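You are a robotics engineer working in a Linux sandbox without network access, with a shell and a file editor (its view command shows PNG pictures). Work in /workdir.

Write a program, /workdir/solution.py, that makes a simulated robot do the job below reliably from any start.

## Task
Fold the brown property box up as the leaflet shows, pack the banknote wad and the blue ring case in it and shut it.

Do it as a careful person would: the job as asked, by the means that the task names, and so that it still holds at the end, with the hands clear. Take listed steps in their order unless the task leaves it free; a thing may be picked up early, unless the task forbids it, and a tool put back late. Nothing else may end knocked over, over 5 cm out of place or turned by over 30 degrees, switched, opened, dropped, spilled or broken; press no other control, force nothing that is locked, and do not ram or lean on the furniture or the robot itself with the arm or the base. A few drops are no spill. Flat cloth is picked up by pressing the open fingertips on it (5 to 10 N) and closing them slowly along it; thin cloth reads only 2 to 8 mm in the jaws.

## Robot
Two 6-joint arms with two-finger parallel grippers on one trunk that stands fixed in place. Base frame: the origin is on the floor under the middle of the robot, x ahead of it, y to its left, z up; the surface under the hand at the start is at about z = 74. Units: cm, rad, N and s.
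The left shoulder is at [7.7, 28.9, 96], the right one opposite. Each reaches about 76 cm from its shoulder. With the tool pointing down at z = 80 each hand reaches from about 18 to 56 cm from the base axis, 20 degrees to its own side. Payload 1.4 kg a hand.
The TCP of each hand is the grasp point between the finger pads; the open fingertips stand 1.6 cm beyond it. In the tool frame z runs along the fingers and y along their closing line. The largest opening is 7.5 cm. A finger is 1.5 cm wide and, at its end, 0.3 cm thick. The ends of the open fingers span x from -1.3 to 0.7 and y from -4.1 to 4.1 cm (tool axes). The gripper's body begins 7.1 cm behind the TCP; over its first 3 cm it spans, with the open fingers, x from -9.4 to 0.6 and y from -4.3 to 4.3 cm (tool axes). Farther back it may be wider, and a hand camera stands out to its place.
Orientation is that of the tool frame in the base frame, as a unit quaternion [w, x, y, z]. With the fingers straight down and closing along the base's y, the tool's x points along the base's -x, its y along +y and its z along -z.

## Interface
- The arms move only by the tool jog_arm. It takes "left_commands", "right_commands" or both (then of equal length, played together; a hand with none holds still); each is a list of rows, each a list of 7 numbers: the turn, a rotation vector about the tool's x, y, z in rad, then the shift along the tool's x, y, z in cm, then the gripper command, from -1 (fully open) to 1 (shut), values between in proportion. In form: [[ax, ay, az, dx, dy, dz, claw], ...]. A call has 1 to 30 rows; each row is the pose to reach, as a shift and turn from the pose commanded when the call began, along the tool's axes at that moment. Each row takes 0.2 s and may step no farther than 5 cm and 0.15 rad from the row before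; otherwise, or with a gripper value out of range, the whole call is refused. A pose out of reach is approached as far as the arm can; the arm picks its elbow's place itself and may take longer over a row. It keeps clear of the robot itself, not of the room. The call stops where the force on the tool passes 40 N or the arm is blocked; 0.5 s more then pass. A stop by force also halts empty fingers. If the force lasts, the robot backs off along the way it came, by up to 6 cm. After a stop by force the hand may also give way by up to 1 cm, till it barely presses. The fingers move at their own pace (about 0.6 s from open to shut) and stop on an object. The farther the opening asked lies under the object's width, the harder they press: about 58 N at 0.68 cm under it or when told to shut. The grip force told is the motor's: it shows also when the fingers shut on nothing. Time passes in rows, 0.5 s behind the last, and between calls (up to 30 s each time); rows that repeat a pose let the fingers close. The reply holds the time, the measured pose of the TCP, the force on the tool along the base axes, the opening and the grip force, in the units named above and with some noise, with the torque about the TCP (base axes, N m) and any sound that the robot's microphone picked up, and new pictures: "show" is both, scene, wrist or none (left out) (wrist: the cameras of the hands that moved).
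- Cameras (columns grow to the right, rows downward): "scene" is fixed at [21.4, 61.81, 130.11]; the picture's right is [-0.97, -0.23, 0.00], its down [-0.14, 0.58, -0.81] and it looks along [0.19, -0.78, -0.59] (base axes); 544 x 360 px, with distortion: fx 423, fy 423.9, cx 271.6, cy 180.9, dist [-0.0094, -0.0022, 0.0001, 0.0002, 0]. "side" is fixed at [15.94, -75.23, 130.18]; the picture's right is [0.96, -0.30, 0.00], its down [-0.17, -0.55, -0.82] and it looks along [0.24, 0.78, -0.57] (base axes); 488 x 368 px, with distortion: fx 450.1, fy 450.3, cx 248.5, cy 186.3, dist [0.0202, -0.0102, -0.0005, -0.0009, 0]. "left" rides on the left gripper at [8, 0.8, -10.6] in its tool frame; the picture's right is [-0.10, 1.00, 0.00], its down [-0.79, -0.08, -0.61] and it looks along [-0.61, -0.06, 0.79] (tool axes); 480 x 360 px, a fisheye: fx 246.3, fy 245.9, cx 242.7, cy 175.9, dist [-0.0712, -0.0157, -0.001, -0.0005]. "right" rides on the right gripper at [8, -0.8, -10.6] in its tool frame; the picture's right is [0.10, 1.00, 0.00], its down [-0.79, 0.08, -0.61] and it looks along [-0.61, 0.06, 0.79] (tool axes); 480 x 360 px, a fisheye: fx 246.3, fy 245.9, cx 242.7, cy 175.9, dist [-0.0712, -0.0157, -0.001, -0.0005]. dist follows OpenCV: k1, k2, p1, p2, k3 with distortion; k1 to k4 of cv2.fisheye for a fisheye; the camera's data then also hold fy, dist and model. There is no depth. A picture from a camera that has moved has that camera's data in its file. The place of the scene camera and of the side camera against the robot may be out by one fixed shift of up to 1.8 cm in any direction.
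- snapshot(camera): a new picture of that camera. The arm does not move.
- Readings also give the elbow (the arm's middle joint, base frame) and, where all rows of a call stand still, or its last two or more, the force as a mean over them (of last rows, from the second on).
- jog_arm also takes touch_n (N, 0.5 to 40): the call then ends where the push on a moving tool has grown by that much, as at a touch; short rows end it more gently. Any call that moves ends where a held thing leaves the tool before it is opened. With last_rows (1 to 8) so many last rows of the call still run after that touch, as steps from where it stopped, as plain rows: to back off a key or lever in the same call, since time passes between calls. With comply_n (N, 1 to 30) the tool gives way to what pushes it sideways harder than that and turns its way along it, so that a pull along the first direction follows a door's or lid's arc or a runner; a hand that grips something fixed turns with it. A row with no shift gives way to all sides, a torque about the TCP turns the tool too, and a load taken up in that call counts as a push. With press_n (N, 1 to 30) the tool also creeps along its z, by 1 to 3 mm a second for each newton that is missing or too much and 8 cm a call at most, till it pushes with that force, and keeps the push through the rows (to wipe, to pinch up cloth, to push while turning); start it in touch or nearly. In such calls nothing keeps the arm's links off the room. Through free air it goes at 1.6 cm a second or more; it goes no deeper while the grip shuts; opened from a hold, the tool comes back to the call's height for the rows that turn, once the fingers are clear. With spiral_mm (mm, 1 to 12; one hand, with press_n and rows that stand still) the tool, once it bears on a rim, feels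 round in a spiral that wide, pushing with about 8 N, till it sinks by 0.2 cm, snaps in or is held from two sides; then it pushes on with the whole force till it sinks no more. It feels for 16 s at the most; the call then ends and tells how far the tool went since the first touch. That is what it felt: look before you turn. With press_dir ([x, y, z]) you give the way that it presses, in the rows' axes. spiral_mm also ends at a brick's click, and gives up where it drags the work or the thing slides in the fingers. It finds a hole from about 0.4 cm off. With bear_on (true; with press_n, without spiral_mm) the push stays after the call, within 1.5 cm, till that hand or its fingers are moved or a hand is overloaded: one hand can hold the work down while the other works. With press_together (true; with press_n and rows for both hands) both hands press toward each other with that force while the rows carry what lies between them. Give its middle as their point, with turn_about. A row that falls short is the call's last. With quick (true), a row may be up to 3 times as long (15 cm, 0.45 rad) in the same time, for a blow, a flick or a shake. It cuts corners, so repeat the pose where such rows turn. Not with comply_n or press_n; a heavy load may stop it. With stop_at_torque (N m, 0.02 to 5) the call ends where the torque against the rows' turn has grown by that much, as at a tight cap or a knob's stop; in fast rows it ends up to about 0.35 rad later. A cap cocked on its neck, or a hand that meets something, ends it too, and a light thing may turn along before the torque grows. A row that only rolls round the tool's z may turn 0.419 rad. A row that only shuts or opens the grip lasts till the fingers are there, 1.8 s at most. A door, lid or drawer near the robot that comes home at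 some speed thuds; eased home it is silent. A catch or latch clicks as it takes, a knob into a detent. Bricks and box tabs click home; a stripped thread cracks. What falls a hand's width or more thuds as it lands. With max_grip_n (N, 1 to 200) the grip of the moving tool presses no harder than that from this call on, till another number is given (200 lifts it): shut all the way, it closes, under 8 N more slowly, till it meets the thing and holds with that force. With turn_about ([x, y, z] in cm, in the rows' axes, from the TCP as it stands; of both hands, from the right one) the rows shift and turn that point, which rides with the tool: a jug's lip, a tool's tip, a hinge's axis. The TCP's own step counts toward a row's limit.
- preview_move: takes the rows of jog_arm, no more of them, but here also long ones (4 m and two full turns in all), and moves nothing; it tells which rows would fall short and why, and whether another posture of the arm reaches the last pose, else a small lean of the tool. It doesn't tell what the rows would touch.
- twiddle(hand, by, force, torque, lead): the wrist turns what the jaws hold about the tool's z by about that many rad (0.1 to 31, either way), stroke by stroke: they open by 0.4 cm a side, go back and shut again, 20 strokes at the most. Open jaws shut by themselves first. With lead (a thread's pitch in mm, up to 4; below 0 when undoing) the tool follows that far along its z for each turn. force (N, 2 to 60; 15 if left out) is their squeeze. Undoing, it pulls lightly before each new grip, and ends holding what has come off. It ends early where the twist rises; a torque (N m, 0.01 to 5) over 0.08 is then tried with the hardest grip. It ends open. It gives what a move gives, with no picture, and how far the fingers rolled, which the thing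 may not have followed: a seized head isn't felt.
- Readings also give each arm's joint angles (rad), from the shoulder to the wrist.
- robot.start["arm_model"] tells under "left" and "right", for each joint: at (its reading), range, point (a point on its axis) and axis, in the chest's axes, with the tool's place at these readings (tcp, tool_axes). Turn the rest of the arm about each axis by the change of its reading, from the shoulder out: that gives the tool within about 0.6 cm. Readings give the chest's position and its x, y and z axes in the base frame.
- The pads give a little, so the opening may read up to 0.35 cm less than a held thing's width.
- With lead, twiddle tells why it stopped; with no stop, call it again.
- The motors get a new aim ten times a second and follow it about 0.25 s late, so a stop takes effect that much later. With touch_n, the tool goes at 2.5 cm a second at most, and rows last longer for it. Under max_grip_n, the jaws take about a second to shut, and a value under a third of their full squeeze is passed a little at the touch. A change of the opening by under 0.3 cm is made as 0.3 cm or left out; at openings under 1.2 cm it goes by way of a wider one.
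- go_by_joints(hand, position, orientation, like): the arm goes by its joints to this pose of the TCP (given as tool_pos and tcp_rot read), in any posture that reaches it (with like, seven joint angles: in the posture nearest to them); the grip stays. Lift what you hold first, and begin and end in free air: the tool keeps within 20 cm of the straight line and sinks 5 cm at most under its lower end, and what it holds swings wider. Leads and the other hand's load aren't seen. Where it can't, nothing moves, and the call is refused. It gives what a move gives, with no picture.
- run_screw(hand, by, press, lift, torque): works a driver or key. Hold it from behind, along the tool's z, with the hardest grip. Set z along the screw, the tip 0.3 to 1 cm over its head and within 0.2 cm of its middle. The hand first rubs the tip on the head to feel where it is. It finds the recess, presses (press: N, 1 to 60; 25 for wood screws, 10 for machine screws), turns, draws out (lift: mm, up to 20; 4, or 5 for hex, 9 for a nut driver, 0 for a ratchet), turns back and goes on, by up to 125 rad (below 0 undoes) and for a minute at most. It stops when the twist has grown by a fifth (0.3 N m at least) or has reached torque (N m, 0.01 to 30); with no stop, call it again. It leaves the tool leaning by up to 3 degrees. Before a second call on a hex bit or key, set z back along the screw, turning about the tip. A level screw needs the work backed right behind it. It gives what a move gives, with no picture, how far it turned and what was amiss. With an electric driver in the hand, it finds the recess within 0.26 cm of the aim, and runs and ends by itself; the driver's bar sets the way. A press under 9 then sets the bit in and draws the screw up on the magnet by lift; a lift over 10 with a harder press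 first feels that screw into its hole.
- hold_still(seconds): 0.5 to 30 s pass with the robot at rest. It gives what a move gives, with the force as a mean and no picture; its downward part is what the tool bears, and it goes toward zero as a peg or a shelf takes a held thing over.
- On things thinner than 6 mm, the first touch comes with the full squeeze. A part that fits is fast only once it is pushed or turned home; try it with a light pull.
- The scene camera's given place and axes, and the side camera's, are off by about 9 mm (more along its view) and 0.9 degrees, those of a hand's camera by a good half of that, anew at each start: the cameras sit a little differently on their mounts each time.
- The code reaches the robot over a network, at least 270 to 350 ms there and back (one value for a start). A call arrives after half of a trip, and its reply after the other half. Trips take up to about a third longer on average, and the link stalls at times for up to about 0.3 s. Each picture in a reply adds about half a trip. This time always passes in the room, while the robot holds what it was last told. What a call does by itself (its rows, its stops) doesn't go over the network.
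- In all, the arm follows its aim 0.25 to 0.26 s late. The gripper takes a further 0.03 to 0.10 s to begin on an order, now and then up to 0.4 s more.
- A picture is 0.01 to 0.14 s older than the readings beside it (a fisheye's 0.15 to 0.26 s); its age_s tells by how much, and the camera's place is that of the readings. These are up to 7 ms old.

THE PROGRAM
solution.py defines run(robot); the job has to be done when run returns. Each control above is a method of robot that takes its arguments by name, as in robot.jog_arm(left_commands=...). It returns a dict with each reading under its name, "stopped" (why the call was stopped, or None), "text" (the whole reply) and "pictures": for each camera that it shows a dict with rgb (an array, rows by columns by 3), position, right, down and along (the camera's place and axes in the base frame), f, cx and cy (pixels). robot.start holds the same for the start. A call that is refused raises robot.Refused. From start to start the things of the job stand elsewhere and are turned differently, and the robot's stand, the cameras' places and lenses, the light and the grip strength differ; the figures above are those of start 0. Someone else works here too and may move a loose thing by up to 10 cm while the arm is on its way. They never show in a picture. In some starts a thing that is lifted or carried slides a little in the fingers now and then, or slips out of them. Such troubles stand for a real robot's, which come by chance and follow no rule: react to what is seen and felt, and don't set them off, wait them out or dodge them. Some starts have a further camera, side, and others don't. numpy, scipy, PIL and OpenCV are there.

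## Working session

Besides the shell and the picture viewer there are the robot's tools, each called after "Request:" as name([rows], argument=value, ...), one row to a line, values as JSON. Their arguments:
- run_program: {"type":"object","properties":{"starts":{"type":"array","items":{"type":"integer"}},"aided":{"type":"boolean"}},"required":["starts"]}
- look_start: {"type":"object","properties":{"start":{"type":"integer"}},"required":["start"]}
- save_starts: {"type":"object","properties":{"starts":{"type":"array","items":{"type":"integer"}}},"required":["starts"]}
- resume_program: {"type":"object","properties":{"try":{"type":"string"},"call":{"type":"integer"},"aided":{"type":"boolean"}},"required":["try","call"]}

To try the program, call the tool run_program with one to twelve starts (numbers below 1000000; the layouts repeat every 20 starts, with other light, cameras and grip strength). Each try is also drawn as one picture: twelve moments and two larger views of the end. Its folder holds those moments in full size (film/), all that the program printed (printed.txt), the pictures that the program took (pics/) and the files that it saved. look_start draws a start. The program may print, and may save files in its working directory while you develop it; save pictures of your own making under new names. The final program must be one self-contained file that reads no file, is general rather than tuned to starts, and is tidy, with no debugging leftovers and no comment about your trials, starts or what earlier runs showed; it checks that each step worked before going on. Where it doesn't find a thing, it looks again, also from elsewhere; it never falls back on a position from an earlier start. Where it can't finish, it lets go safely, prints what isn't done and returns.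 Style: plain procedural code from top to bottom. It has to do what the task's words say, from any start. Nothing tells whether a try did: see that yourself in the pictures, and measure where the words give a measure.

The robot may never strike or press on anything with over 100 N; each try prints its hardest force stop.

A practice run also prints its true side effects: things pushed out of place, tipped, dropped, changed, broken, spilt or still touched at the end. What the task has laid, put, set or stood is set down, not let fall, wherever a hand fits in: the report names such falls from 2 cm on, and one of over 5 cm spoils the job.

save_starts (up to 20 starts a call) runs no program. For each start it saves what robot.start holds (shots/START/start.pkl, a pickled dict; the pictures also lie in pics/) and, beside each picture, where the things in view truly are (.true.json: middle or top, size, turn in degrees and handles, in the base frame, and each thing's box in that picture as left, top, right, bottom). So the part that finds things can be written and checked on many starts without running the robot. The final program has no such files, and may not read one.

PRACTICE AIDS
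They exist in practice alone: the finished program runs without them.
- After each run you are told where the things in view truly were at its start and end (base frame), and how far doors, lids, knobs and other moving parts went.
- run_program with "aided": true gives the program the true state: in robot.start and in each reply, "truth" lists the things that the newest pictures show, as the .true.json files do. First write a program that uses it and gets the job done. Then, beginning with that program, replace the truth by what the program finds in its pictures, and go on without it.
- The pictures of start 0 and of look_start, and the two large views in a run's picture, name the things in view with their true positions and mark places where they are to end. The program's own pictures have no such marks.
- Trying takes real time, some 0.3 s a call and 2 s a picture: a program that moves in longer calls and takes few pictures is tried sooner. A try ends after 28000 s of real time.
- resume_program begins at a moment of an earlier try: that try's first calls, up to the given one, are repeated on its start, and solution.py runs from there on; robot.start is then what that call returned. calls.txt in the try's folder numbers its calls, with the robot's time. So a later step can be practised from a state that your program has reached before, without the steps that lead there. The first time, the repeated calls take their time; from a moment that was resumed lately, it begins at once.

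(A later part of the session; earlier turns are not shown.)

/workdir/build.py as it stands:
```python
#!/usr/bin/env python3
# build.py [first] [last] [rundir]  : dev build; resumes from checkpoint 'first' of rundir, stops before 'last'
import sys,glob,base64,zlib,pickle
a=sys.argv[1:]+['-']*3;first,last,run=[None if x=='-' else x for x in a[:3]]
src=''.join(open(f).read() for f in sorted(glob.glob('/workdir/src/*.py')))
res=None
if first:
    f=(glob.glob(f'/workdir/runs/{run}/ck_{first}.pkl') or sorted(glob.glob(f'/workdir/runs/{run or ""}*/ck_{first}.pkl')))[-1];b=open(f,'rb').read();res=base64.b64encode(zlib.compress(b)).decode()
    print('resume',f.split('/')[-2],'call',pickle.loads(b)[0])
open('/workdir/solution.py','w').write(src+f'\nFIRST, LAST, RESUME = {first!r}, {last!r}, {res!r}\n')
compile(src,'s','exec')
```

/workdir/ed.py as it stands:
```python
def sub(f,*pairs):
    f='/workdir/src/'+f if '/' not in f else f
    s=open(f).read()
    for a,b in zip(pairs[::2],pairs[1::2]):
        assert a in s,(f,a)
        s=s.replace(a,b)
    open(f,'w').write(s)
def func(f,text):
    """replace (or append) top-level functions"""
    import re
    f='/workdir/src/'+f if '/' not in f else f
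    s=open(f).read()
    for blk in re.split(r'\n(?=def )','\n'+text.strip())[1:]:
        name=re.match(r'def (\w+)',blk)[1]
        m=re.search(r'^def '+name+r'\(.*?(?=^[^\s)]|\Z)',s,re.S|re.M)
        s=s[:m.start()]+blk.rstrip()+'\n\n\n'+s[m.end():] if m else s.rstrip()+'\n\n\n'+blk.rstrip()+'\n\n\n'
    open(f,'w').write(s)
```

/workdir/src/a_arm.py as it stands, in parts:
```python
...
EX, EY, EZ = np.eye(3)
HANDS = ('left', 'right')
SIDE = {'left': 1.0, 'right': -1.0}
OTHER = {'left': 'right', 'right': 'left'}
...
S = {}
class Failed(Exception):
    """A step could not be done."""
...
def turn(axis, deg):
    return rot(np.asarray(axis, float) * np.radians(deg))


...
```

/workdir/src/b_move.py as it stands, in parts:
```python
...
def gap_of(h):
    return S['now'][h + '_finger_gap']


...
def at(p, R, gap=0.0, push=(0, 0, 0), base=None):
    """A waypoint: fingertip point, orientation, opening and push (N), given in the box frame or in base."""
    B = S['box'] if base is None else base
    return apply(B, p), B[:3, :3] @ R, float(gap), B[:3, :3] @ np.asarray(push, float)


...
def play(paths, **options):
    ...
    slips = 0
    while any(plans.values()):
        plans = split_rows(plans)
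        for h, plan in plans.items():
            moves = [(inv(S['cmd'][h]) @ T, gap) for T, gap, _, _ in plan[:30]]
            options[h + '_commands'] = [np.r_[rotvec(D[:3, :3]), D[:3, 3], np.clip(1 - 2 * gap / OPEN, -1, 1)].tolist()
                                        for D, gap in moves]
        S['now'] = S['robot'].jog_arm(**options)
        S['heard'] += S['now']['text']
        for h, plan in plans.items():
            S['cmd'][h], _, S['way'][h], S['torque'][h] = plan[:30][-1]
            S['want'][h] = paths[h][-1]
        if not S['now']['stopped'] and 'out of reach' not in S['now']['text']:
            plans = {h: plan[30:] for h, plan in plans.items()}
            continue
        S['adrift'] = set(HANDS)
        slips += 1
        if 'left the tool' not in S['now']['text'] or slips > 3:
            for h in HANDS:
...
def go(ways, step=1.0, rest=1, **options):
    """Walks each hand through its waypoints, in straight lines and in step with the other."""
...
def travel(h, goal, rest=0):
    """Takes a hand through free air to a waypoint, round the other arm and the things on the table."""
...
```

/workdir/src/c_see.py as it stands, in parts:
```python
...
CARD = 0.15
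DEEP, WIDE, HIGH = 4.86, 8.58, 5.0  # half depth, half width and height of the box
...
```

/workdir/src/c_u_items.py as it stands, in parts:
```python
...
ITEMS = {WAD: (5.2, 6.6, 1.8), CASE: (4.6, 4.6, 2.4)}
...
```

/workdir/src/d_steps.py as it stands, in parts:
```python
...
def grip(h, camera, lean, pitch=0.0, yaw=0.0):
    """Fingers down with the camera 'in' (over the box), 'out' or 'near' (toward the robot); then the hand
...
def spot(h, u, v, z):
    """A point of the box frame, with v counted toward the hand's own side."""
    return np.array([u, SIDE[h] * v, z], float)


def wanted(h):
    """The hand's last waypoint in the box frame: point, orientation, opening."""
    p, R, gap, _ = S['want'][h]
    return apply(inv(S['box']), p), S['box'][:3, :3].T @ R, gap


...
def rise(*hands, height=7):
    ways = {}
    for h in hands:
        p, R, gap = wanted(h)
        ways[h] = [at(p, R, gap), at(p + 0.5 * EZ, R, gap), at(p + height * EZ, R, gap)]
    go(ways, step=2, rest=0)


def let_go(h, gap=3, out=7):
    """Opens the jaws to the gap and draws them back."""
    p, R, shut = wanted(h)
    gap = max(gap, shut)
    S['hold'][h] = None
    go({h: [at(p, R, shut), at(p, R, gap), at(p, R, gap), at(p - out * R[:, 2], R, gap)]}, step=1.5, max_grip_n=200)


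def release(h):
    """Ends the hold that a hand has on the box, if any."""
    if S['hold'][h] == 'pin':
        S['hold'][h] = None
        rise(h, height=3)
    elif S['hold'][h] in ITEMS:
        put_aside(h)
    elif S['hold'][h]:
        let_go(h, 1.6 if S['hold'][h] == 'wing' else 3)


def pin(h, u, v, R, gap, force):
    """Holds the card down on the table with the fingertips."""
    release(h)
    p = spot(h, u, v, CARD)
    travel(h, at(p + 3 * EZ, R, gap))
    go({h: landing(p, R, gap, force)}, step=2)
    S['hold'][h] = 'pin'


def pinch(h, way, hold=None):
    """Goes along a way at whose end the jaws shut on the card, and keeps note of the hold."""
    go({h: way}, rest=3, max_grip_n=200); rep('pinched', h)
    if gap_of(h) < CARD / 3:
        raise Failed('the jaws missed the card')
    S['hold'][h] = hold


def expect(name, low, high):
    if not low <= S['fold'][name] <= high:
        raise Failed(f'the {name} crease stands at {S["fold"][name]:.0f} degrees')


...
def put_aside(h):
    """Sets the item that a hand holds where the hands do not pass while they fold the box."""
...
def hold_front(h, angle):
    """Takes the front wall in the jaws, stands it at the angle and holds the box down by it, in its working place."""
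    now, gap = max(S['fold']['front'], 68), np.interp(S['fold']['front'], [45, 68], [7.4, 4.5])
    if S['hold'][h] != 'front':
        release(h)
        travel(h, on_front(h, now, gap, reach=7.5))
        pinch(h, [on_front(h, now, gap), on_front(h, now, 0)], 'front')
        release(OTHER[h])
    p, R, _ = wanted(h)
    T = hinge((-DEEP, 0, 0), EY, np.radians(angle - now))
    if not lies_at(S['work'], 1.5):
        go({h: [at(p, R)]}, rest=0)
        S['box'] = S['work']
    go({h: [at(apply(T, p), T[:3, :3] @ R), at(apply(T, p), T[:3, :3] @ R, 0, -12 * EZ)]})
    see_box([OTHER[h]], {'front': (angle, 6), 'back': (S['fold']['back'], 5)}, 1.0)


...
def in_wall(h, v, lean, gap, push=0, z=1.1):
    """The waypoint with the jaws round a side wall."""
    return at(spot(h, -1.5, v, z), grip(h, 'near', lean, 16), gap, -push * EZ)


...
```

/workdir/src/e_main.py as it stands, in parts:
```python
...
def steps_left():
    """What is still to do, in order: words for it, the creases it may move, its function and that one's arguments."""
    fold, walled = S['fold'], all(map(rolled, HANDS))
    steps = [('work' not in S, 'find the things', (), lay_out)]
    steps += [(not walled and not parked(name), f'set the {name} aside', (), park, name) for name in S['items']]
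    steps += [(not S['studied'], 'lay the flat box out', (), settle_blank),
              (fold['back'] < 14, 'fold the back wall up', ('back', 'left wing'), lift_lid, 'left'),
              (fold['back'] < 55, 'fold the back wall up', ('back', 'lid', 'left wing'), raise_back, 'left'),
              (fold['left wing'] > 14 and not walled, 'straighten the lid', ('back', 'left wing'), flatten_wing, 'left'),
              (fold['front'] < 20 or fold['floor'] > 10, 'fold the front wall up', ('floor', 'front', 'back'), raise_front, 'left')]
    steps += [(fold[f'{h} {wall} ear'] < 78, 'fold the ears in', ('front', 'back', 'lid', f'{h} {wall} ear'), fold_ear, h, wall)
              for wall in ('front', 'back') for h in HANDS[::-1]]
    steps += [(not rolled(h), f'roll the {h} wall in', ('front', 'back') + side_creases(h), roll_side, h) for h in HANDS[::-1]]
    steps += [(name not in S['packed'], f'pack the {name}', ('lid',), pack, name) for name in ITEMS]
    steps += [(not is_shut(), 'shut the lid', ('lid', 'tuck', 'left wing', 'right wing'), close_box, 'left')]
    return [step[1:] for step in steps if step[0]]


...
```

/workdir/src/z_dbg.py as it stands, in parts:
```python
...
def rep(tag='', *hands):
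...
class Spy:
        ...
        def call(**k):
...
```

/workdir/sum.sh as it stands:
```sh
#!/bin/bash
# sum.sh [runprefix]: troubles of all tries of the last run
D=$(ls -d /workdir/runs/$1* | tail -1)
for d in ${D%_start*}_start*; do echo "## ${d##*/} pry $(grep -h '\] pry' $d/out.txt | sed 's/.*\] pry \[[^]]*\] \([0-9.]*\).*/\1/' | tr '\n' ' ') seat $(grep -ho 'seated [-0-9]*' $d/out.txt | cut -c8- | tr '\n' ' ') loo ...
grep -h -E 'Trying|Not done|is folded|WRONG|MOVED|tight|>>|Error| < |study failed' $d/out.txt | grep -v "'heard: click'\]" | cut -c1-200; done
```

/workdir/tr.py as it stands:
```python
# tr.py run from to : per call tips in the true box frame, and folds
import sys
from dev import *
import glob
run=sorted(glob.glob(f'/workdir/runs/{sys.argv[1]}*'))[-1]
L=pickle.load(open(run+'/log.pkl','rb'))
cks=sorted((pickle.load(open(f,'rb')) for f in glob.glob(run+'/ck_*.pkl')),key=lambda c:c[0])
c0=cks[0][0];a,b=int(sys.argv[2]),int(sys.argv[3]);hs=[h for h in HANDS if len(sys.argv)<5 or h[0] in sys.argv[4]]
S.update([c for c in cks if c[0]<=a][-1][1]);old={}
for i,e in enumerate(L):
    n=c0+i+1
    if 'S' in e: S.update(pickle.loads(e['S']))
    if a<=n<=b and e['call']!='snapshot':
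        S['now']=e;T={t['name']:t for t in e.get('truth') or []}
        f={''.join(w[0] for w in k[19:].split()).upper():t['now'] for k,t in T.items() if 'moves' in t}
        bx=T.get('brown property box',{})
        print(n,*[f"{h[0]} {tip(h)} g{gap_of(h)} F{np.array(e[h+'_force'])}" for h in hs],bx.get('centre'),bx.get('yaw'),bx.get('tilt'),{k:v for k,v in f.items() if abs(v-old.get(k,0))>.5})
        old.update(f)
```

View /workdir/m.png

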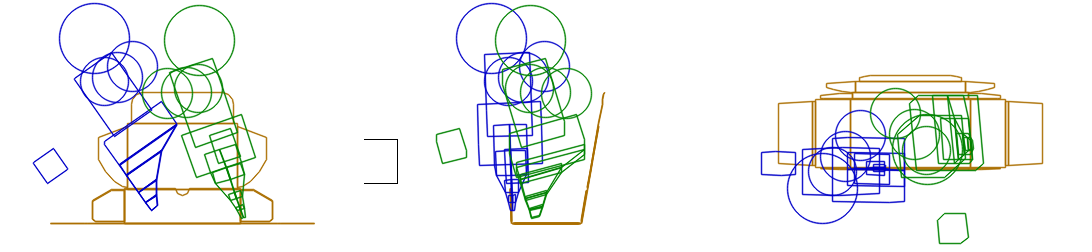

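```bash
cd /workdir && export OMP_NUM_THREADS=1 OPENBLAS_NUM_THREADS=1; python3 tr.py 070_start1 319 326 | cut -c1-250; python3 tr.py 070_start1 354 361 | cut -c1-250;  python3 tr.py 071_start6 339 349 | cut -c1-250
```

```text
319 l [-1.48  8.31  0.9 ] g0.84 F[ 1.6 -1.1  0.5] r [-4.89 -4.02  2.36] g0.14 F[-1.5 -2.4 13.6] [37.8, 0.0, 74.1] -91.0 0 {'LFE': 89.9, 'LIW': 107.1, 'LOW': 90.5, 'LWT': 73.2, 'RFE': 91.5, 'LBE': 90.1, 'FW': 89.5, 'ROW': 0.9, 'RBE': 92.7, 'LLW': 2.0,
320 l [-1.39  7.94  1.1 ] g1.22 F[ 3.  -3.7  0.1] r [-4.89 -4.02  2.36] g0.14 F[-1.3 -3.2 12.4] [37.8, 0.0, 74.2] -91.0 1 {'LOW': 89.8, 'LIW': 118.0, 'LWT': 54.5, 'LBE': 89.4, 'FW': 90.1}
321 l [-1.46  8.07  1.  ] g1.15 F[ 2.3 -4.2  7.7] r [-4.83 -4.02  2.33] g0.14 F[-1.7 -2.4 12.9] [37.7, 0.0, 74.2] -91.0 1 {'LWT': 55.5}
322 l [-1.53  8.26  0.9 ] g0.68 F[-1.9 -1.1 10. ] r [-4.88 -3.97  2.33] g0.14 F[-2.5 -1.  14. ] [37.7, 0.1, 74.2] -91.0 1 {'LIW': 109.0, 'LWT': 71.2}
323 l [-1.6   8.23  0.82] g0.58 F[-2.8  2.   7.2] r [-4.88 -3.97  2.33] g0.14 F[-2.1 -2.4 13.9] [37.7, 0.1, 74.1] -90.0 0 {'LIW': 104.5, 'LWT': 75.9}
324 l [-1.66  8.32  0.8 ] g0.67 F[-3.7  7.  10. ] r [-4.88 -3.97  2.33] g0.14 F[-2.6 -1.6 14.3] [37.7, 0.1, 74.1] -91.0 0 {'LIW': 100.8, 'LOW': 90.5, 'LWT': 79.7, 'LBE': 90.0}
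325 l [-1.64  8.45  0.79] g1.16 F[-3.6 11.8  9.2] r [-4.83 -4.02  2.33] g0.14 F[-1.3 -3.5 14.9] [37.8, 0.0, 74.1] -91.0 0 {'LIW': 92.6, 'LWT': 88.0}
326 l [-1.35 16.06  9.11] g3.02 F[ 3.1 -1.4  0. ] r [-4.85 -3.95  2.36] g0.14 F[-1.8 -2.  14.4] [37.8, 0.0, 74.1] -91.0 0 {'LWT': 84.7, 'LLW': 0.2, 'BW': 87.8, 'LOW': 89.4, 'LIW': 94.4, 'LBE': 89.4}
354 l [-5.13  4.19  2.33] g0.14 F[-0.9  2.8 13.1] r [-1.58 -7.42  1.34] g1.94 F[-3.3 -4.2  2.1] [37.5, 0.5, 74.1] -90.0 0 {'RFE': 91.7, 'RIW': 71.3, 'ROW': 90.5, 'RWT': 92.5, 'RBE': 92.0, 'FW': 88.9, 'LIW': 94.5, 'LWT': 84.7, 'LOW': 89.4, 'BW': 87.7,
355 l [-5.06  4.14  2.38] g0.14 F[ 0.   2.3 12.3] r [-1.47 -7.67  1.27] g1.22 F[ 1.   4.5 -0.1] [37.5, 0.4, 74.1] -90.0 0 {'RFE': 89.4, 'ROW': 89.2, 'RIW': 97.7, 'RWT': 75.2, 'RBE': 89.3, 'RLW': -2.3, 'BW': 87.0}
356 l [-5.04  4.15  2.38] g0.14 F[-0.5  1.5 12.4] r [-1.55 -7.78  1.14] g1.19 F[2.  4.5 8.2] [37.5, 0.4, 74.1] -90.0 0 {}
357 l [-5.    4.12  2.39] g0.14 F[-0.4  2.  13.6] r [-1.66 -7.81  1.  ] g1.0 F[-0.8 -1.   8.1] [37.5, 0.4, 74.1] -90.0 0 {'RIW': 96.7, 'RWT': 77.1, 'RLW': -1.5}
358 l [-5.    4.12  2.39] g0.14 F[-1.2  1.5 11.7] r [-1.69 -8.    0.94] g0.61 F[-2.8 -2.1  9.5] [37.5, 0.4, 74.1] -90.0 0 {'RIW': 104.1, 'RWT': 76.3}
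359 l [-5.    4.12  2.39] g0.14 F[-1.2  2.9 13. ] r [-1.69 -7.95  0.95] g0.67 F[-2.3 -4.3  8.6] [37.5, 0.4, 74.1] -90.0 0 {'RFE': 90.0, 'RIW': 99.1, 'ROW': 90.5, 'RWT': 81.4, 'RBE': 90.0}
360 l [-5.    4.12  2.39] g0.14 F[-1.3  2.1 14.4] r [-1.73 -8.15  0.91] g1.18 F[-4.5 -7.   9.9] [37.5, 0.4, 74.1] -90.0 0 {'RIW': 85.7, 'RWT': 94.9}
361 l [-5.02  4.18  2.37] g0.14 F[-0.9  2.5 13.2] r [ -1.45 -15.99   8.98] g3.04 F[ 3.1  1.8 -0.4] [37.5, 0.4, 74.1] -90.0 0 {'RWT': 93.1, 'BW': 89.1, 'ROW': 89.4, 'RFE': 89.4, 'RBE': 89.4}
339 l [-4.72  3.58  2.65] g0.17 F[-2.5  2.9 14.7] r [-1.45 -7.42  1.29] g2.77 F[-2.2 -3.6  2.7] [37.9, 0.1, 74.1] -90.0 0 {'RFE': 91.9, 'RIW': 75.9, 'ROW': 88.7, 'RWT': 80.8, 'LFE': 75.3, 'FW': 89.1, 'RBE': 89.1, 'LBE': 90.7, 'LOW': 0.9, 'BW': 81.4}
340 l [-4.66  3.43  2.86] g0.17 F[-1.3  1.6  1.5] r [-1.35 -8.08  1.33] g1.29 F[-0.4 -0.4 -0.9] [37.9, 0.1, 74.1] -90.0 0 {'RFE': 92.5, 'RIW': 101.9, 'ROW': 90.5, 'RWT': 73.5, 'RBE': 92.0}
341 l [-4.78  3.84  1.98] g0.2 F[0.2 1.1 9.9] r [-1.38 -8.06  1.33] g0.82 F[-1.8 -3.7  5. ] [37.9, 0.3, 74.1] -89.0 0 {'RFE': 89.9, 'RIW': 110.7, 'RWT': 69.5, 'RBE': 90.0}
342 l [-4.79  3.84  1.96] g0.2 F[-0.6  0.7  9.9] r [-1.19 -7.74  1.42] g1.06 F[3.8 3.  0.9] [37.9, 0.3, 74.1] -89.0 0 {'RIW': 116.6, 'ROW': 89.8, 'RWT': 57.5, 'RBE': 89.4}
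343 l [-4.72  3.75  1.94] g0.2 F[ 0.2  0.3 10.5] r [-1.35 -8.21  1.22] g0.63 F[ 1.8  2.7 11.4] [38.0, 0.2, 74.9] -90.0 5 {'RIW': 114.3, 'RWT': 65.7, 'LOW': -0.4}
344 l [-4.87  4.08  0.99] g0.17 F[ 2.1 -2.3  2.3] r [-1.44 -7.93  1.16] g0.56 F[-4.1 -2.  10.3] [37.9, 0.4, 74.2] -89.0 1 {'RIW': 111.0, 'RWT': 69.2}
345 l [-4.82  4.27  0.87] g0.17 F[ 2.  -1.1  5.5] r [-1.46 -7.74  1.19] g0.63 F[-6. -7. 10.] [37.9, 0.5, 74.1] -89.0 0 {'RIW': 107.9, 'RWT': 72.4}
346 l [-4.73  4.36  0.9 ] g0.17 F[ 2.6 -0.4  6.7] r [-1.33 -7.76  1.47] g0.92 F[ -5.9 -10.7  11.8] [38.0, 0.7, 74.3] -89.0 1 {'RIW': 99.2, 'RWT': 81.4, 'LOW': 1.2}
347 l [-4.71  4.45  0.87] g0.17 F[ 1.9 -0.5  5.9] r [-1.29 -7.72  1.66] g1.19 F[ -5.3 -10.5  13.2] [38.0, 0.7, 74.3] -89.0 2 {'RIW': 94.5, 'RWT': 86.2}
348 l [-4.7   4.54  0.84] g0.17 F[ 2.9 -0.7  6.1] r [-1.3  -7.68  1.67] g1.25 F[ -4.5 -10.6  13. ] [38.0, 0.8, 74.4] -89.0 2 {'RIW': 93.1, 'RWT': 87.6}
349 l [-5.11  4.97  0.64] g0.17 F[ 2.  -2.3  5.7] r [-1.63 -7.95  0.52] g3.04 F[-1.4 -4.9  7.9] [37.6, 1.3, 74.1] -89.0 0 {'ROW': 89.9, 'RWT': 86.3, 'RBE': 89.5, 'FW': 89.5, 'LOW': 0.8}
```

```bash
cd /workdir && export OMP_NUM_THREADS=1 OPENBLAS_NUM_THREADS=1; cp -r src old/src_071; cat > _e.py <<'E'
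from ed import *
sub('b_move.py',"""        S['heard'] += S['now']['text']
""","""        S['heard'] += S['now']['text']
        options.pop('max_grip_n', None)
""")
func('d_steps.py','''
def let_go(h, gap=3, out=7):
    """Opens the jaws to the gap and draws them back, but not toward the other hand."""
    p, R, shut = wanted(h)
    gap, (u, v, z) = max(gap, shut), -out * R[:, 2]
    S['hold'][h] = None
    go({h: [at(p, R, shut), at(p, R, gap), at(p, R, gap), at(p + spot(h, u, max(SIDE[h] * v, 0), z), R, gap)]},
       step=1.5, max_grip_n=200)


def release(h):
    """Ends the hold that a hand has on the box, if any. The front wall springs back unless something else keeps it up."""
    if S['hold'][h] == 'front' != S['hold'][OTHER[h]] and not any(map(rolled, HANDS)):
        S['fold']['front'] *= 0.45
    if S['hold'][h] == 'pin':
        S['hold'][h] = None
        rise(h, height=3)
    elif S['hold'][h] in ITEMS:
        put_aside(h)
    elif S['hold'][h]:
        let_go(h, 1.6 if S['hold'][h] == 'wing' else 3)


def on_front(h, angle, gap, tilt=0, reach=2.4, push=0, lean=35):
    """The waypoint with the jaws round the front wall, which stands at this angle to the table while the floor
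    is tilted up about the back crease."""
    crease = DEEP * EX + turn(EY, tilt) @ spot(h, -2 * DEEP, 4, CARD / 2)
    return at(crease + turn(EY, angle) @ [-reach, 0, 0], grip(h, 'out', lean, 90 - angle), gap, -push * EZ)


def rock_wall(h):
    """Squeezes the rolled wall and rocks it: one way lifts its tab over the floor, the other draws it into its slot.
    Tells whether the tab clicked."""
    go({h: [in_wall(h, 7.9, -7, 0)]}, rest=5, max_grip_n=8); rep('f shut', h)
    go({h: [in_wall(h, 8.1, 3, 0), in_wall(h, 8, 10, 0)]}, step=0.3); rep('f out', h)
    go({h: [in_wall(h, 8, 10, 0, 8)]}, rest=3, max_grip_n=45)
    for v, lean in ((8.35, 0), (8.4, -7), (8.5, -14), (8.65, -19), (8.8, -23)):
        go({h: [in_wall(h, v, lean, 0, 8)]}, step=0.3, rest=2); rep(f'f in {lean}', h)
        if 'click' in S['heard'] or gap_of(h) > 0.9 - 0.07 * lean:
            break
    rep(f'seated {lean}')
    return 'click' in S['heard']


def seat_tab(h):
    S['heard'] = ''
    go({h: [in_wall(h, 7.9, -7, 2.8)]})
    seated = any(rock_wall(h) for _ in range(3))
    go({h: [at(*wanted(h)[:2], 3), in_wall(h, 8.35, 0, 3), in_wall(h, 8.35, 0, 3, z=7), in_wall(h, 16, 20, 3, z=9)]},
       max_grip_n=200)
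    if not seated:
        raise Failed(f'the {h} wall did not click home')
''')
sub('d_steps.py',"""travel(h, on_front(h, now, gap, reach=7.5))
        pinch(h, [on_front(h, now, gap), on_front(h, now, 0)], 'front')""","""travel(h, on_front(h, now, gap, reach=7.5, lean=44))
        pinch(h, [on_front(h, now, opening, lean=44) for opening in (gap, 0)], 'front')
        S['fold']['front'] = now""")
sub('e_main.py',"for wall in ('front', 'back') for h in HANDS[::-1]]","for wall in ('back', 'front') for h in HANDS]")
E
python3 _e.py; ./dry.py 2,5; ./dry.py 9,16
```

```text
room*10,arm,slab,table,hand,box,things
== 2 moves,rows [303, 2827]
The box is folded, packed and shut.
== 5 moves,rows [316, 2888]
r travel:450<fold_ear:1601 [ 4.4 14.5  2.4  1.2 12.   3.4  0.3]
The box is folded, packed and shut.
room*10,arm,slab,table,hand,box,things
== 9 moves,rows [316, 2896]
The box is folded, packed and shut.
== 16 moves,rows [313, 2868]
The box is folded, packed and shut.
```

```bash
cd /workdir && ./build.py
```

```text
(no output)
```

Request:
run_program(starts=[22,25,29,30,31,34], aided=true)

```text
start 22: the program ran to its end; ended at 124 s after 72 calls; force stops 0; side effects: none; picture: runs/072_start22/film.png
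truly, at the start (base frame, cm): brown property box middle [42.1, -11.2, 74.1], turned -115.0 degrees; banknote wad middle [58.1, 13.2, 74.9], turned 170.0 degrees; brown property box inside top [42.5, -11.4, 74.2], turned -115.0 degrees; blue ring case middle [55.9, -44.2, 75.2], turned 71.0 degrees; brown property box right inner wall middle [35.2, -26.2, 74.1], turned to -0.0 degrees (shut 90.0, open 0.0); brown property box right wall top middle [36.3, -23.8, 74.1], turned to -0.0 degrees (shut 90.0, open 0.0); brown property box right outer wall middle [37.5, -21.3, 74.1], turned to -0.0 degrees (shut 90.0, open 0.0); brown property box right back ear middle [44.3, -23.7, 74.1], turned to 0.0 degrees (shut 90.0, open 0.0)
truly, at the end (base frame, cm): brown property box middle [42.1, -11.2, 74.1], turned -115.0 degrees; banknote wad middle [58.1, 13.2, 74.9], turned 170.0 degrees; brown property box inside top [42.5, -11.4, 74.2], turned -115.0 degrees; blue ring case middle [55.9, -44.2, 75.2], turned 71.0 degrees; brown property box right inner wall middle [35.2, -26.2, 74.1], turned to -0.0 degrees (shut 90.0, open 0.0); brown property box right wall top middle [36.3, -23.8, 74.1], turned to -0.0 degrees (shut 90.0, open 0.0); brown property box right outer wall middle [37.5, -21.3, 74.1], turned to -0.0 degrees (shut 90.0, open 0.0); brown property box right front ear middle [31.2, -17.7, 74.1], turned to -0.0 degrees (shut 90.0, open 0.0); brown property box right back ear middle [44.3, -23.7, 74.1], turned to 0.0 degrees (shut 90.0, open 0.0); brown property box right lid wing middle [51.5, -26.1, 74.1], turned to 0.0 degrees (shut 90.0, open 0.0); brown property box front wall middle [35.5, -8.1, 74.1], turned to 0.0 degrees (shut 90.0, open 0.0);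 brown property box back wall middle [48.8, -14.3, 74.1], turned to -0.0 degrees (shut 90.0, open 0.0); brown property box lid middle [55.4, -17.3, 74.1], turned to -0.0 degrees (shut 90.0, open 0.0); brown property box left front ear middle [39.9, 1.3, 74.1], turned to -0.0 degrees (shut 90.0, open 0.0); brown property box left inner wall middle [49.0, 3.8, 74.1], turned to -0.0 degrees (shut 90.0, open 0.0); brown property box left wall top middle [47.9, 1.4, 74.1], turned to -0.0 degrees (shut 90.0, open 0.0)
truly, parts that move: brown property box right inner wall turns from 90 (shut) to 0 (open) degrees: -0 at the start, -0 to -0 on the way, -0 at the end; brown property box right wall top turns from 90 (shut) to 0 (open) degrees: -0 at the start, -0 to -0 on the way, -0 at the end; brown property box right outer wall turns from 90 (shut) to 0 (open) degrees: -0 at the start, -0 to -0 on the way, -0 at the end; brown property box right back ear turns from 90 (shut) to 0 (open) degrees: 0 at the start, 0 to 0 on the way, 0 at the end; brown property box right front ear turns from 90 (shut) to 0 (open) degrees: -0 at the start, -0 to -0 on the way, -0 at the end; brown property box front wall turns from 90 (shut) to 0 (open) degrees: 0 at the start, 0 to 0 on the way, 0 at the end; brown property box back wall turns from 90 (shut) to 0 (open) degrees: -0 at the start, -0 to -0 on the way, -0 at the end; brown property box left front ear turns from 90 (shut) to 0 (open) degrees: -0 at the start, -0 to -0 on the way, -0 at the end

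start 25: the program ran to its end; ended at 724 s after 287 calls; force stops 0; side effects: none; picture: runs/072_start25/film.png
truly, at the start (base frame, cm): brown property box middle [26.4, 2.1, 74.1], turned -51.0 degrees; banknote wad middle [33.9, 26.9, 74.9], turned 117.0 degrees; brown property box inside top [26.7, 2.3, 74.2], turned -51.0 degrees; blue ring case middle [41.0, -33.2, 75.2], turned 86.0 degrees; brown property box right front ear middle [27.4, -10.5, 74.1], turned to -0.0 degrees (shut 90.0, open 0.0); brown property box right outer wall middle [33.4, -6.5, 74.1], turned to -0.0 degrees (shut 90.0, open 0.0); brown property box front wall middle [20.8, -2.5, 74.1], turned to 0.0 degrees (shut 90.0, open 0.0); brown property box right wall top middle [35.2, -8.6, 74.1], turned to -0.0 degrees (shut 90.0, open 0.0); brown property box right inner wall middle [36.8, -10.7, 74.1], turned to -0.0 degrees (shut 90.0, open 0.0); brown property box right back ear middle [38.6, -1.5, 74.1], turned to 0.0 degrees (shut 90.0, open 0.0); brown property box back wall middle [32.1, 6.7, 74.1], turned to -0.0 degrees (shut 90.0, open 0.0); brown property box left front ear middle [14.3, 5.6, 74.1], turned to -0.0 degrees (shut 90.0, open 0.0); brown property box left outer wall middle [19.4, 10.7, 74.1], turned to -0.0 degrees (shut 90.0, open 0.0); brown property box right lid wing middle [43.9, 3.9, 74.1], turned to 0.0 degrees (shut 90.0, open 0.0); brown property box left wall top middle [17.7, 12.8, 74.1], turned to -0.0 degrees (shut 90.0, open 0.0); brown property box left lid wing middle [31.8, 18.8, 74.1], turned to 0.0 degrees (shut 90.0, open 0.0)
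truly, at the end (base frame, cm): brown property box middle [31.6, 5.8, 74.1], turned -86.0 degrees; banknote wad middle [44.8, 39.4, 74.9], turned 91.0 degrees; brown property box inside top [32.0, 5.8, 74.2], turned -86.0 degrees; blue ring case middle [45.4, -39.7, 75.2], turned 90.0 degrees; brown property box left inner wall middle [30.3, 22.2, 74.2], turned to -0.0 degrees (shut 90.0, open 0.0); brown property box left lid wing middle [38.2, 15.9, 83.7], turned to -1.1 degrees (shut 90.0, open 0.0); brown property box left wall top middle [30.5, 19.6, 74.2], turned to 0.2 degrees (shut 90.0, open 0.0); brown property box left outer wall middle [30.7, 16.8, 74.1], turned to 0.6 degrees (shut 90.0, open 0.0); brown property box left front ear middle [24.2, 15.7, 75.7], turned to 0.0 degrees (shut 90.0, open 0.0); brown property box left back ear middle [34.4, 14.2, 76.9], turned to 93.6 degrees (shut 90.0, open 0.0); brown property box right inner wall middle [32.8, -10.7, 74.2], turned to 0.2 degrees (shut 90.0, open 0.0); brown property box tuck flap middle [40.6, 6.4, 90.2], turned to 0.0 degrees (shut 90.0, open 0.0); brown property box lid middle [38.8, 6.3, 83.5], turned to 0.1 degrees (shut 90.0, open 0.0); brown property box right wall top middle [32.6, -8.0, 74.2], turned to -0.2 degrees (shut 90.0, open 0.0); brown property box back wall middle [37.0, 6.2, 76.5], turned to 75.3 degrees (shut 90.0, open 0.0); brown property box front wall middle [24.9, 5.3, 75.8], turned to 42.3 degrees (shut 90.0, open 0.0)
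truly, parts that move: brown property box right front ear turns from 90 (shut) to 0 (open) degrees: -0 at the start, -0 to 1.4 on the way, 1.3 at the end; brown property box right outer wall turns from 90 (shut) to 0 (open) degrees: -0 at the start, -0.1 to 2.2 on the way, 0.6 at the end; brown property box front wall turns from 90 (shut) to 0 (open) degrees: 0 at the start, 0 to 79.4 on the way, 42.3 at the end; brown property box right wall top turns from 90 (shut) to 0 (open) degrees: -0 at the start, -0.3 to 2 on the way, -0.2 at the end; brown property box right inner wall turns from 90 (shut) to 0 (open) degrees: -0 at the start, -0 to 1.7 on the way, 0.2 at the end; brown property box right back ear turns from 90 (shut) to 0 (open) degrees: 0 at the start, -16 to 165.2 on the way, 90 at the end; brown property box back wall turns from 90 (shut) to 0 (open) degrees: -0 at the start, -0 to 149.4 on the way, 75.3 at the end; brown property box left front ear turns from 90 (shut) to 0 (open) degrees: -0 at the start, -0 to -0 on the way, 0 at the end

start 29: the program ran to its end; ended at 1089 s after 483 calls; force stops 0; side effects: none; picture: runs/072_start29/film.png
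truly, at the start (base frame, cm): brown property box middle [38.4, 13.7, 74.1], turned -89.0 degrees; banknote wad middle [43.9, 34.0, 75.0], turned -23.0 degrees; brown property box inside top [38.8, 13.7, 74.2], turned -89.0 degrees; blue ring case middle [50.2, -18.7, 75.2], turned 117.0 degrees; brown property box left inner wall middle [38.0, 30.2, 74.1], turned to -0.1 degrees (shut 90.0, open 0.0); brown property box left wall top middle [38.1, 27.5, 74.1], turned to -0.2 degrees (shut 90.0, open 0.0); brown property box left outer wall middle [38.1, 24.8, 74.1], turned to 0.1 degrees (shut 90.0, open 0.0); brown property box left front ear middle [31.0, 23.9, 74.1], turned to -0.0 degrees (shut 90.0, open 0.0); brown property box left back ear middle [45.3, 24.3, 74.1], turned to 0.0 degrees (shut 90.0, open 0.0); brown property box left lid wing middle [52.9, 23.6, 74.1], turned to 0.0 degrees (shut 90.0, open 0.0); brown property box front wall middle [31.1, 13.5, 74.1], turned to -0.0 degrees (shut 90.0, open 0.0); brown property box back wall middle [45.8, 13.9, 74.1], turned to 0.0 degrees (shut 90.0, open 0.0); brown property box lid middle [53.0, 14.1, 74.1], turned to -0.0 degrees (shut 90.0, open 0.0); brown property box right front ear middle [31.5, 3.1, 74.1], turned to -0.0 degrees (shut 90.0, open 0.0); brown property box right outer wall middle [38.7, 2.6, 74.1], turned to -0.0 degrees (shut 90.0, open 0.0); brown property box tuck flap middle [59.9, 14.2, 74.1], turned to 0.0 degrees (shut 90.0, open 0.0)
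truly, at the end (base frame, cm): brown property box left wall top middle [39.6, 12.9, 79.1], turned to 93.4 degrees (shut 90.0, open 0.0); brown property box left outer wall middle [39.5, 13.1, 76.6], turned to 89.5 degrees (shut 90.0, open 0.0); brown property box left inner wall middle [39.7, 12.6, 76.6], turned to 85.7 degrees (shut 90.0, open 0.0); brown property box left lid wing middle [39.8, 11.8, 77.1], turned to 103.2 degrees (shut 90.0, open 0.0); brown property box lid middle [41.6, 4.7, 78.9], turned to 91.5 degrees (shut 90.0, open 0.0); brown property box front wall middle [36.9, 3.5, 76.6], turned to 89.3 degrees (shut 90.0, open 0.0); brown property box tuck flap middle [37.1, 3.6, 76.5], turned to 88.0 degrees (shut 90.0, open 0.0); brown property box right wall top middle [43.6, -3.4, 79.1], turned to 85.0 degrees (shut 90.0, open 0.0); brown property box right outer wall middle [43.7, -3.6, 76.6], turned to 89.5 degrees (shut 90.0, open 0.0); brown property box back wall middle [46.3, 5.9, 76.6], turned to 91.0 degrees (shut 90.0, open 0.0); brown property box right inner wall middle [43.6, -3.1, 76.7], turned to 94.2 degrees (shut 90.0, open 0.0); brown property box right lid wing middle [43.3, -2.4, 77.1], turned to 103.2 degrees (shut 90.0, open 0.0)
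truly, parts that move: brown property box left inner wall turns from 90 (shut) to 0 (open) degrees: -0.1 at the start, -0.1 to 107.4 on the way, 85.7 at the end; brown property box left wall top turns from 90 (shut) to 0 (open) degrees: -0.2 at the start, -0.2 to 103.2 on the way, 93.4 at the end; brown property box left outer wall turns from 90 (shut) to 0 (open) degrees: 0.1 at the start, -0 to 90.5 on the way, 89.5 at the end; brown property box left front ear turns from 90 (shut) to 0 (open) degrees: -0 at the start, -0 to 170.2 on the way, 89.4 at the end; brown property box left back ear turns from 90 (shut) to 0 (open) degrees: 0 at the start, -13.1 to 170.4 on the way, 89.4 at the end; brown property box left lid wing turns from 90 (shut) to 0 (open) degrees: 0 at the start, -26.4 to 172 on the way, 103.2 at the end; brown property box front wall turns from 90 (shut) to 0 (open) degrees: -0 at the start, -0 to 89.5 on the way, 89.3 at the end; brown property box back wall turns from 90 (shut) to 0 (open) degrees: 0 at the start, 0 to 148 on the way, 91 at the end

start 30: the program ran to its end; ended at 280 s after 190 calls; force stops 0; side effects: none; picture: runs/072_start30/film.png
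truly, at the start (base frame, cm): brown property box middle [40.6, -7.8, 74.1], turned -108.0 degrees; banknote wad middle [50.8, 20.9, 74.9], turned 100.0 degrees; brown property box inside top [41.0, -7.9, 74.2], turned -108.0 degrees; blue ring case middle [49.7, -38.1, 75.2], turned 87.0 degrees; brown property box right front ear middle [30.5, -15.4, 74.1], turned to -0.0 degrees (shut 90.0, open 0.0); brown property box right outer wall middle [37.1, -18.3, 74.1], turned to -0.0 degrees (shut 90.0, open 0.0); brown property box right wall top middle [36.3, -20.9, 74.1], turned to -0.0 degrees (shut 90.0, open 0.0); brown property box right inner wall middle [35.4, -23.5, 74.1], turned to -0.0 degrees (shut 90.0, open 0.0); brown property box front wall middle [33.7, -5.5, 74.1], turned to 0.0 degrees (shut 90.0, open 0.0); brown property box right back ear middle [44.1, -19.9, 74.1], turned to 0.0 degrees (shut 90.0, open 0.0); brown property box back wall middle [47.6, -10.1, 74.1], turned to -0.0 degrees (shut 90.0, open 0.0); brown property box left front ear middle [37.0, 4.3, 74.1], turned to -0.0 degrees (shut 90.0, open 0.0); brown property box right lid wing middle [51.6, -21.5, 74.1], turned to 0.0 degrees (shut 90.0, open 0.0); brown property box left outer wall middle [44.1, 2.7, 74.1], turned to -0.0 degrees (shut 90.0, open 0.0); brown property box lid middle [54.4, -12.4, 74.1], turned to -0.0 degrees (shut 90.0, open 0.0); brown property box left wall top middle [44.9, 5.3, 74.1], turned to -0.0 degrees (shut 90.0, open 0.0)
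truly, at the end (base frame, cm): brown property box middle [40.6, -7.8, 74.1], turned -108.0 degrees; banknote wad middle [50.8, 20.9, 74.9], turned 100.0 degrees; brown property box inside top [41.0, -7.9, 74.2], turned -108.0 degrees; blue ring case middle [49.7, -38.1, 75.2], turned 87.0 degrees; brown property box right front ear middle [30.5, -15.4, 74.1], turned to -0.0 degrees (shut 90.0, open 0.0); brown property box left front ear middle [37.0, 4.3, 74.1], turned to -0.0 degrees (shut 90.0, open 0.0); brown property box right outer wall middle [37.1, -18.3, 74.1], turned to -0.0 degrees (shut 90.0, open 0.0); brown property box front wall middle [33.7, -5.5, 74.1], turned to 0.0 degrees (shut 90.0, open 0.0); brown property box right wall top middle [36.3, -20.9, 74.1], turned to -0.0 degrees (shut 90.0, open 0.0); brown property box right inner wall middle [35.4, -23.5, 74.1], turned to -0.0 degrees (shut 90.0, open 0.0); brown property box left inner wall middle [45.8, 7.9, 74.1], turned to -0.0 degrees (shut 90.0, open 0.0); brown property box left wall top middle [44.9, 5.3, 74.1], turned to -0.0 degrees (shut 90.0, open 0.0); brown property box left outer wall middle [44.1, 2.7, 74.1], turned to -0.0 degrees (shut 90.0, open 0.0); brown property box right back ear middle [44.1, -19.9, 74.1], turned to 0.0 degrees (shut 90.0, open 0.0); brown property box back wall middle [47.6, -10.1, 74.1], turned to -0.0 degrees (shut 90.0, open 0.0); brown property box right lid wing middle [51.6, -21.5, 74.1], turned to 0.0 degrees (shut 90.0, open 0.0)
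truly, parts that move: brown property box right front ear turns from 90 (shut) to 0 (open) degrees: -0 at the start, -0 to -0 on the way, -0 at the end; brown property box right outer wall turns from 90 (shut) to 0 (open) degrees: -0 at the start, -0 to -0 on the way, -0 at the end; brown property box right wall top turns from 90 (shut) to 0 (open) degrees: -0 at the start, -0 to -0 on the way, -0 at the end; brown property box right inner wall turns from 90 (shut) to 0 (open) degrees: -0 at the start, -0 to -0 on the way, -0 at the end; brown property box front wall turns from 90 (shut) to 0 (open) degrees: 0 at the start, 0 to 0 on the way, 0 at the end; brown property box right back ear turns from 90 (shut) to 0 (open) degrees: 0 at the start, 0 to 0 on the way, 0 at the end; brown property box back wall turns from 90 (shut) to 0 (open) degrees: -0 at the start, -0 to -0 on the way, -0 at the end; brown property box left front ear turns from 90 (shut) to 0 (open) degrees: -0 at the start, -0 to -0 on the way, -0 at the end

start 31: the program ran to its end; ended at 1132 s after 523 calls; force stops 0; side effects: none; picture: runs/072_start31/film.png
truly, at the start (base frame, cm): brown property box middle [37.8, -10.2, 74.1], turned -91.0 degrees; banknote wad middle [52.8, 23.2, 74.9], turned -58.0 degrees; brown property box inside top [38.2, -10.2, 74.2], turned -91.0 degrees; blue ring case middle [45.7, -34.1, 75.2], turned 108.0 degrees; brown property box right inner wall middle [37.4, -26.7, 74.1], turned to -0.0 degrees (shut 90.0, open 0.0); brown property box right wall top middle [37.5, -24.0, 74.1], turned to -0.0 degrees (shut 90.0, open 0.0); brown property box right front ear middle [30.4, -20.5, 74.1], turned to -0.0 degrees (shut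 90.0, open 0.0); brown property box right outer wall middle [37.6, -21.3, 74.1], turned to -0.0 degrees (shut 90.0, open 0.0); brown property box left inner wall middle [38.2, 6.3, 74.1], turned to -0.0 degrees (shut 90.0, open 0.0); brown property box right back ear middle [44.7, -20.8, 74.1], turned to 0.0 degrees (shut 90.0, open 0.0)
truly, at the end (base frame, cm): brown property box left wall top middle [38.9, 12.6, 79.1], turned to 90.3 degrees (shut 90.0, open 0.0); brown property box left outer wall middle [38.9, 12.9, 76.6], turned to 89.5 degrees (shut 90.0, open 0.0); brown property box left inner wall middle [39.0, 12.4, 76.7], turned to 88.8 degrees (shut 90.0, open 0.0); brown property box left lid wing middle [39.1, 11.6, 77.1], turned to 103.3 degrees (shut 90.0, open 0.0); brown property box lid middle [41.0, 4.5, 78.9], turned to 91.2 degrees (shut 90.0, open 0.0); brown property box front wall middle [36.3, 3.3, 76.6], turned to 89.2 degrees (shut 90.0, open 0.0); brown property box tuck flap middle [36.5, 3.3, 76.5], turned to 88.3 degrees (shut 90.0, open 0.0); brown property box right wall top middle [43.1, -3.6, 79.1], turned to 86.2 degrees (shut 90.0, open 0.0); brown property box back wall middle [45.7, 5.7, 76.6], turned to 91.3 degrees (shut 90.0, open 0.0); brown property box right outer wall middle [43.2, -3.8, 76.6], turned to 89.5 degrees (shut 90.0, open 0.0); brown property box right inner wall middle [43.1, -3.3, 76.7], turned to 92.9 degrees (shut 90.0, open 0.0)
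truly, parts that move: brown property box right inner wall turns from 90 (shut) to 0 (open) degrees: -0 at the start, -0 to 109.6 on the way, 92.9 at the end; brown property box right wall top turns from 90 (shut) to 0 (open) degrees: -0 at the start, -0.3 to 88.1 on the way, 86.2 at the end; brown property box right front ear turns from 90 (shut) to 0 (open) degrees: -0 at the start, -0 to 171.5 on the way, 89.4 at the end; brown property box right outer wall turns from 90 (shut) to 0 (open) degrees: -0 at the start, -0 to 90.6 on the way, 89.5 at the end; brown property box left inner wall turns from 90 (shut) to 0 (open) degrees: -0 at the start, -0.1 to 108.5 on the way, 88.8 at the end; brown property box right back ear turns from 90 (shut) to 0 (open) degrees: 0 at the start, -13 to 169 on the way, 89.4 at the end; brown property box front wall turns from 90 (shut) to 0 (open) degrees: 0 at the start, 0 to 89.5 on the way, 89.2 at the end; brown property box back wall turns from 90 (shut) to 0 (open) degrees: -0 at the start, -0 to 148.3 on the way, 91.3 at the end

start 34: the program ran to its end; ended at 1095 s after 484 calls; force stops 0; side effects: none; picture: runs/072_start34/film.png
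truly, at the start (base frame, cm): brown property box middle [35.3, -15.0, 74.1], turned -109.0 degrees; banknote wad middle [47.6, 11.7, 74.9], turned -168.0 degrees; brown property box inside top [35.6, -15.1, 74.2], turned -109.0 degrees; blue ring case middle [43.6, -44.7, 75.2], turned 83.0 degrees; brown property box right inner wall middle [29.9, -30.6, 74.1], turned to -0.0 degrees (shut 90.0, open 0.0); brown property box right wall top middle [30.8, -28.0, 74.1], turned to -0.0 degrees (shut 90.0, open 0.0); brown property box right outer wall middle [31.7, -25.4, 74.1], turned to -0.0 degrees (shut 90.0, open 0.0); brown property box right back ear middle [38.7, -27.1, 74.1], turned to 0.0 degrees (shut 90.0, open 0.0); brown property box right front ear middle [25.1, -22.5, 74.1], turned to -0.0 degrees (shut 90.0, open 0.0); brown property box right lid wing middle [46.1, -28.8, 74.1], turned to 0.0 degrees (shut 90.0, open 0.0)
truly, at the end (base frame, cm): brown property box left wall top middle [40.1, 13.0, 79.1], turned to 92.1 degrees (shut 90.0, open 0.0); brown property box left outer wall middle [40.0, 13.2, 76.6], turned to 89.5 degrees (shut 90.0, open 0.0); brown property box left inner wall middle [40.1, 12.7, 76.7], turned to 87.1 degrees (shut 90.0, open 0.0); brown property box left lid wing middle [40.3, 11.9, 77.1], turned to 103.3 degrees (shut 90.0, open 0.0); brown property box lid middle [42.0, 4.8, 78.9], turned to 91.5 degrees (shut 90.0, open 0.0); brown property box front wall middle [37.3, 3.7, 76.6], turned to 89.3 degrees (shut 90.0, open 0.0); brown property box tuck flap middle [37.5, 3.7, 76.5], turned to 88.0 degrees (shut 90.0, open 0.0); brown property box right wall top middle [44.0, -3.3, 79.1], turned to 85.7 degrees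 (shut 90.0, open 0.0); brown property box back wall middle [46.7, 6.0, 76.6], turned to 91.0 degrees (shut 90.0, open 0.0); brown property box right outer wall middle [44.0, -3.5, 76.6], turned to 89.5 degrees (shut 90.0, open 0.0); brown property box right inner wall middle [43.9, -3.0, 76.7], turned to 93.4 degrees (shut 90.0, open 0.0); property box leaflet middle [70.6, -16.0, 87.3], turned -78.0 degrees
truly, parts that move: brown property box right inner wall turns from 90 (shut) to 0 (open) degrees: -0 at the start, -0 to 115.1 on the way, 93.4 at the end; brown property box right wall top turns from 90 (shut) to 0 (open) degrees: -0 at the start, -0.3 to 87.5 on the way, 85.7 at the end; brown property box right outer wall turns from 90 (shut) to 0 (open) degrees: -0 at the start, -0.1 to 90.6 on the way, 89.5 at the end; brown property box right back ear turns from 90 (shut) to 0 (open) degrees: 0 at the start, -14.5 to 172 on the way, 89.4 at the end; brown property box right front ear turns from 90 (shut) to 0 (open) degrees: -0 at the start, -0 to 168.5 on the way, 89.4 at the end; brown property box right lid wing turns from 90 (shut) to 0 (open) degrees: 0 at the start, -0.4 to 172 on the way, 103.3 at the end; brown property box front wall turns from 90 (shut) to 0 (open) degrees: 0 at the start, 0 to 89.5 on the way, 89.3 at the end; brown property box back wall turns from 90 (shut) to 0 (open) degrees: -0 at the start, -0 to 148.7 on the way, 91 at the end
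```

```bash
cd /workdir; ./sum.sh | uniq | cut -c1-190 | head -90
```

```text
## 072_start22 pry  seat  looks 0 minq 
Trying to find the things: the banknote wad was not found.
[34] find_item:1074 < lay_out:1397
[55] study failed left [3. 2. 7.]
Trying to set the banknote wad aside: the left hand cannot reach [65. 28. 86.].
[62] swing:355 < travel:450 < look_at_item:1230 < pick:1242 < park:1283
Trying to set the banknote wad aside: the left hand cannot reach [65. 28. 86.].
[64] swing:355 < travel:450 < look_at_item:1230 < pick:1242 < park:1283
Trying to set the banknote wad aside: the left hand cannot reach [65. 28. 86.].
[66] swing:355 < travel:450 < look_at_item:1230 < pick:1242 < park:1283
Trying to set the banknote wad aside: the left hand cannot reach [65. 28. 86.].
[68] swing:355 < travel:450 < look_at_item:1230 < pick:1242 < park:1283
Trying to set the banknote wad aside: the left hand cannot reach [65. 28. 86.].
[70] swing:355 < travel:450 < look_at_item:1230 < pick:1242 < park:1283
Not done: set the banknote wad aside, lay the flat box out, fold the back wall up, fold the front wall up, fold the ears in, roll the right wall in, roll the left wall in, pack the banknote 
## 072_start25 pry 37  seat  looks 15 minq 0.90
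[238] >> ["right hand out of reach, approached as far as the arm can: row 25 (row 25: the arm would meet the robot's body; short by 0.8 cm and 0.0 rad)"]
Trying to fold the ears in: a move was cut short.
[238] play:319 < swing:363 < travel:450 < hold_front:1571 < fold_ear:1599
[250] >> ["right hand out of reach, approached as far as the arm can: row 25 (row 25: the arm would meet the robot's body; short by 0.7 cm and 0.0 rad)"]
Trying to fold the ears in: a move was cut short.
[250] play:319 < swing:363 < travel:450 < hold_front:1571 < fold_ear:1599
[261] >> ["right hand out of reach, approached as far as the arm can: row 25 (row 25: the arm would meet the robot's body; short by 0.9 cm and 0.0 rad)"]
Trying to fold the ears in: a move was cut short.
[261] play:319 < swing:363 < travel:450 < hold_front:1571 < fold_ear:1599
[272] >> ["right hand out of reach, approached as far as the arm can: row 25 (row 25: the arm would meet the robot's body; short by 1.0 cm and 0.0 rad)"]
Trying to fold the ears in: a move was cut short.
[272] play:319 < swing:363 < travel:450 < hold_front:1571 < fold_ear:1599
[283] >> ["right hand out of reach, approached as far as the arm can: row 24 (row 24: the arm would meet the robot's body; short by 1.5 cm and 0.0 rad)"]
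Trying to fold the ears in: a move was cut short.
[283] play:319 < swing:363 < travel:450 < hold_front:1571 < fold_ear:1599
Not done: fold the ears in, roll the right wall in, roll the left wall in, pack the banknote wad, pack the ring case, shut the lid.
## 072_start29 pry 37  seat -14 0  looks 26 minq 0.85
The box is folded, packed and shut.
## 072_start30 pry  seat  looks 0 minq 
Trying to find the things: the banknote wad was not found.
[34] find_item:1074 < lay_out:1397
Trying to find the things: the banknote wad was not found.
[70] find_item:1074 < lay_out:1397
Trying to find the things: the banknote wad was not found.
[112] find_item:1074 < lay_out:1397
Trying to find the things: the banknote wad was not found.
[148] find_item:1074 < lay_out:1397
Trying to find the things: the banknote wad was not found.
[190] find_item:1074 < lay_out:1397
Not done: find the things, lay the flat box out, fold the back wall up, fold the front wall up, fold the ears in, roll the right wall in, roll the left wall in, pack the banknote wad, pack t
## 072_start31 pry 15 27 32  seat -19 0  looks 28 minq 0.84
[369] >> ['stopped in row 2 (left hand): the held thing left the tool; the commanded pose is now the measured one']
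The box is folded, packed and shut.
## 072_start34 pry 27 22  seat -19 -14  looks 27 minq 0.84
The box is folded, packed and shut.
```

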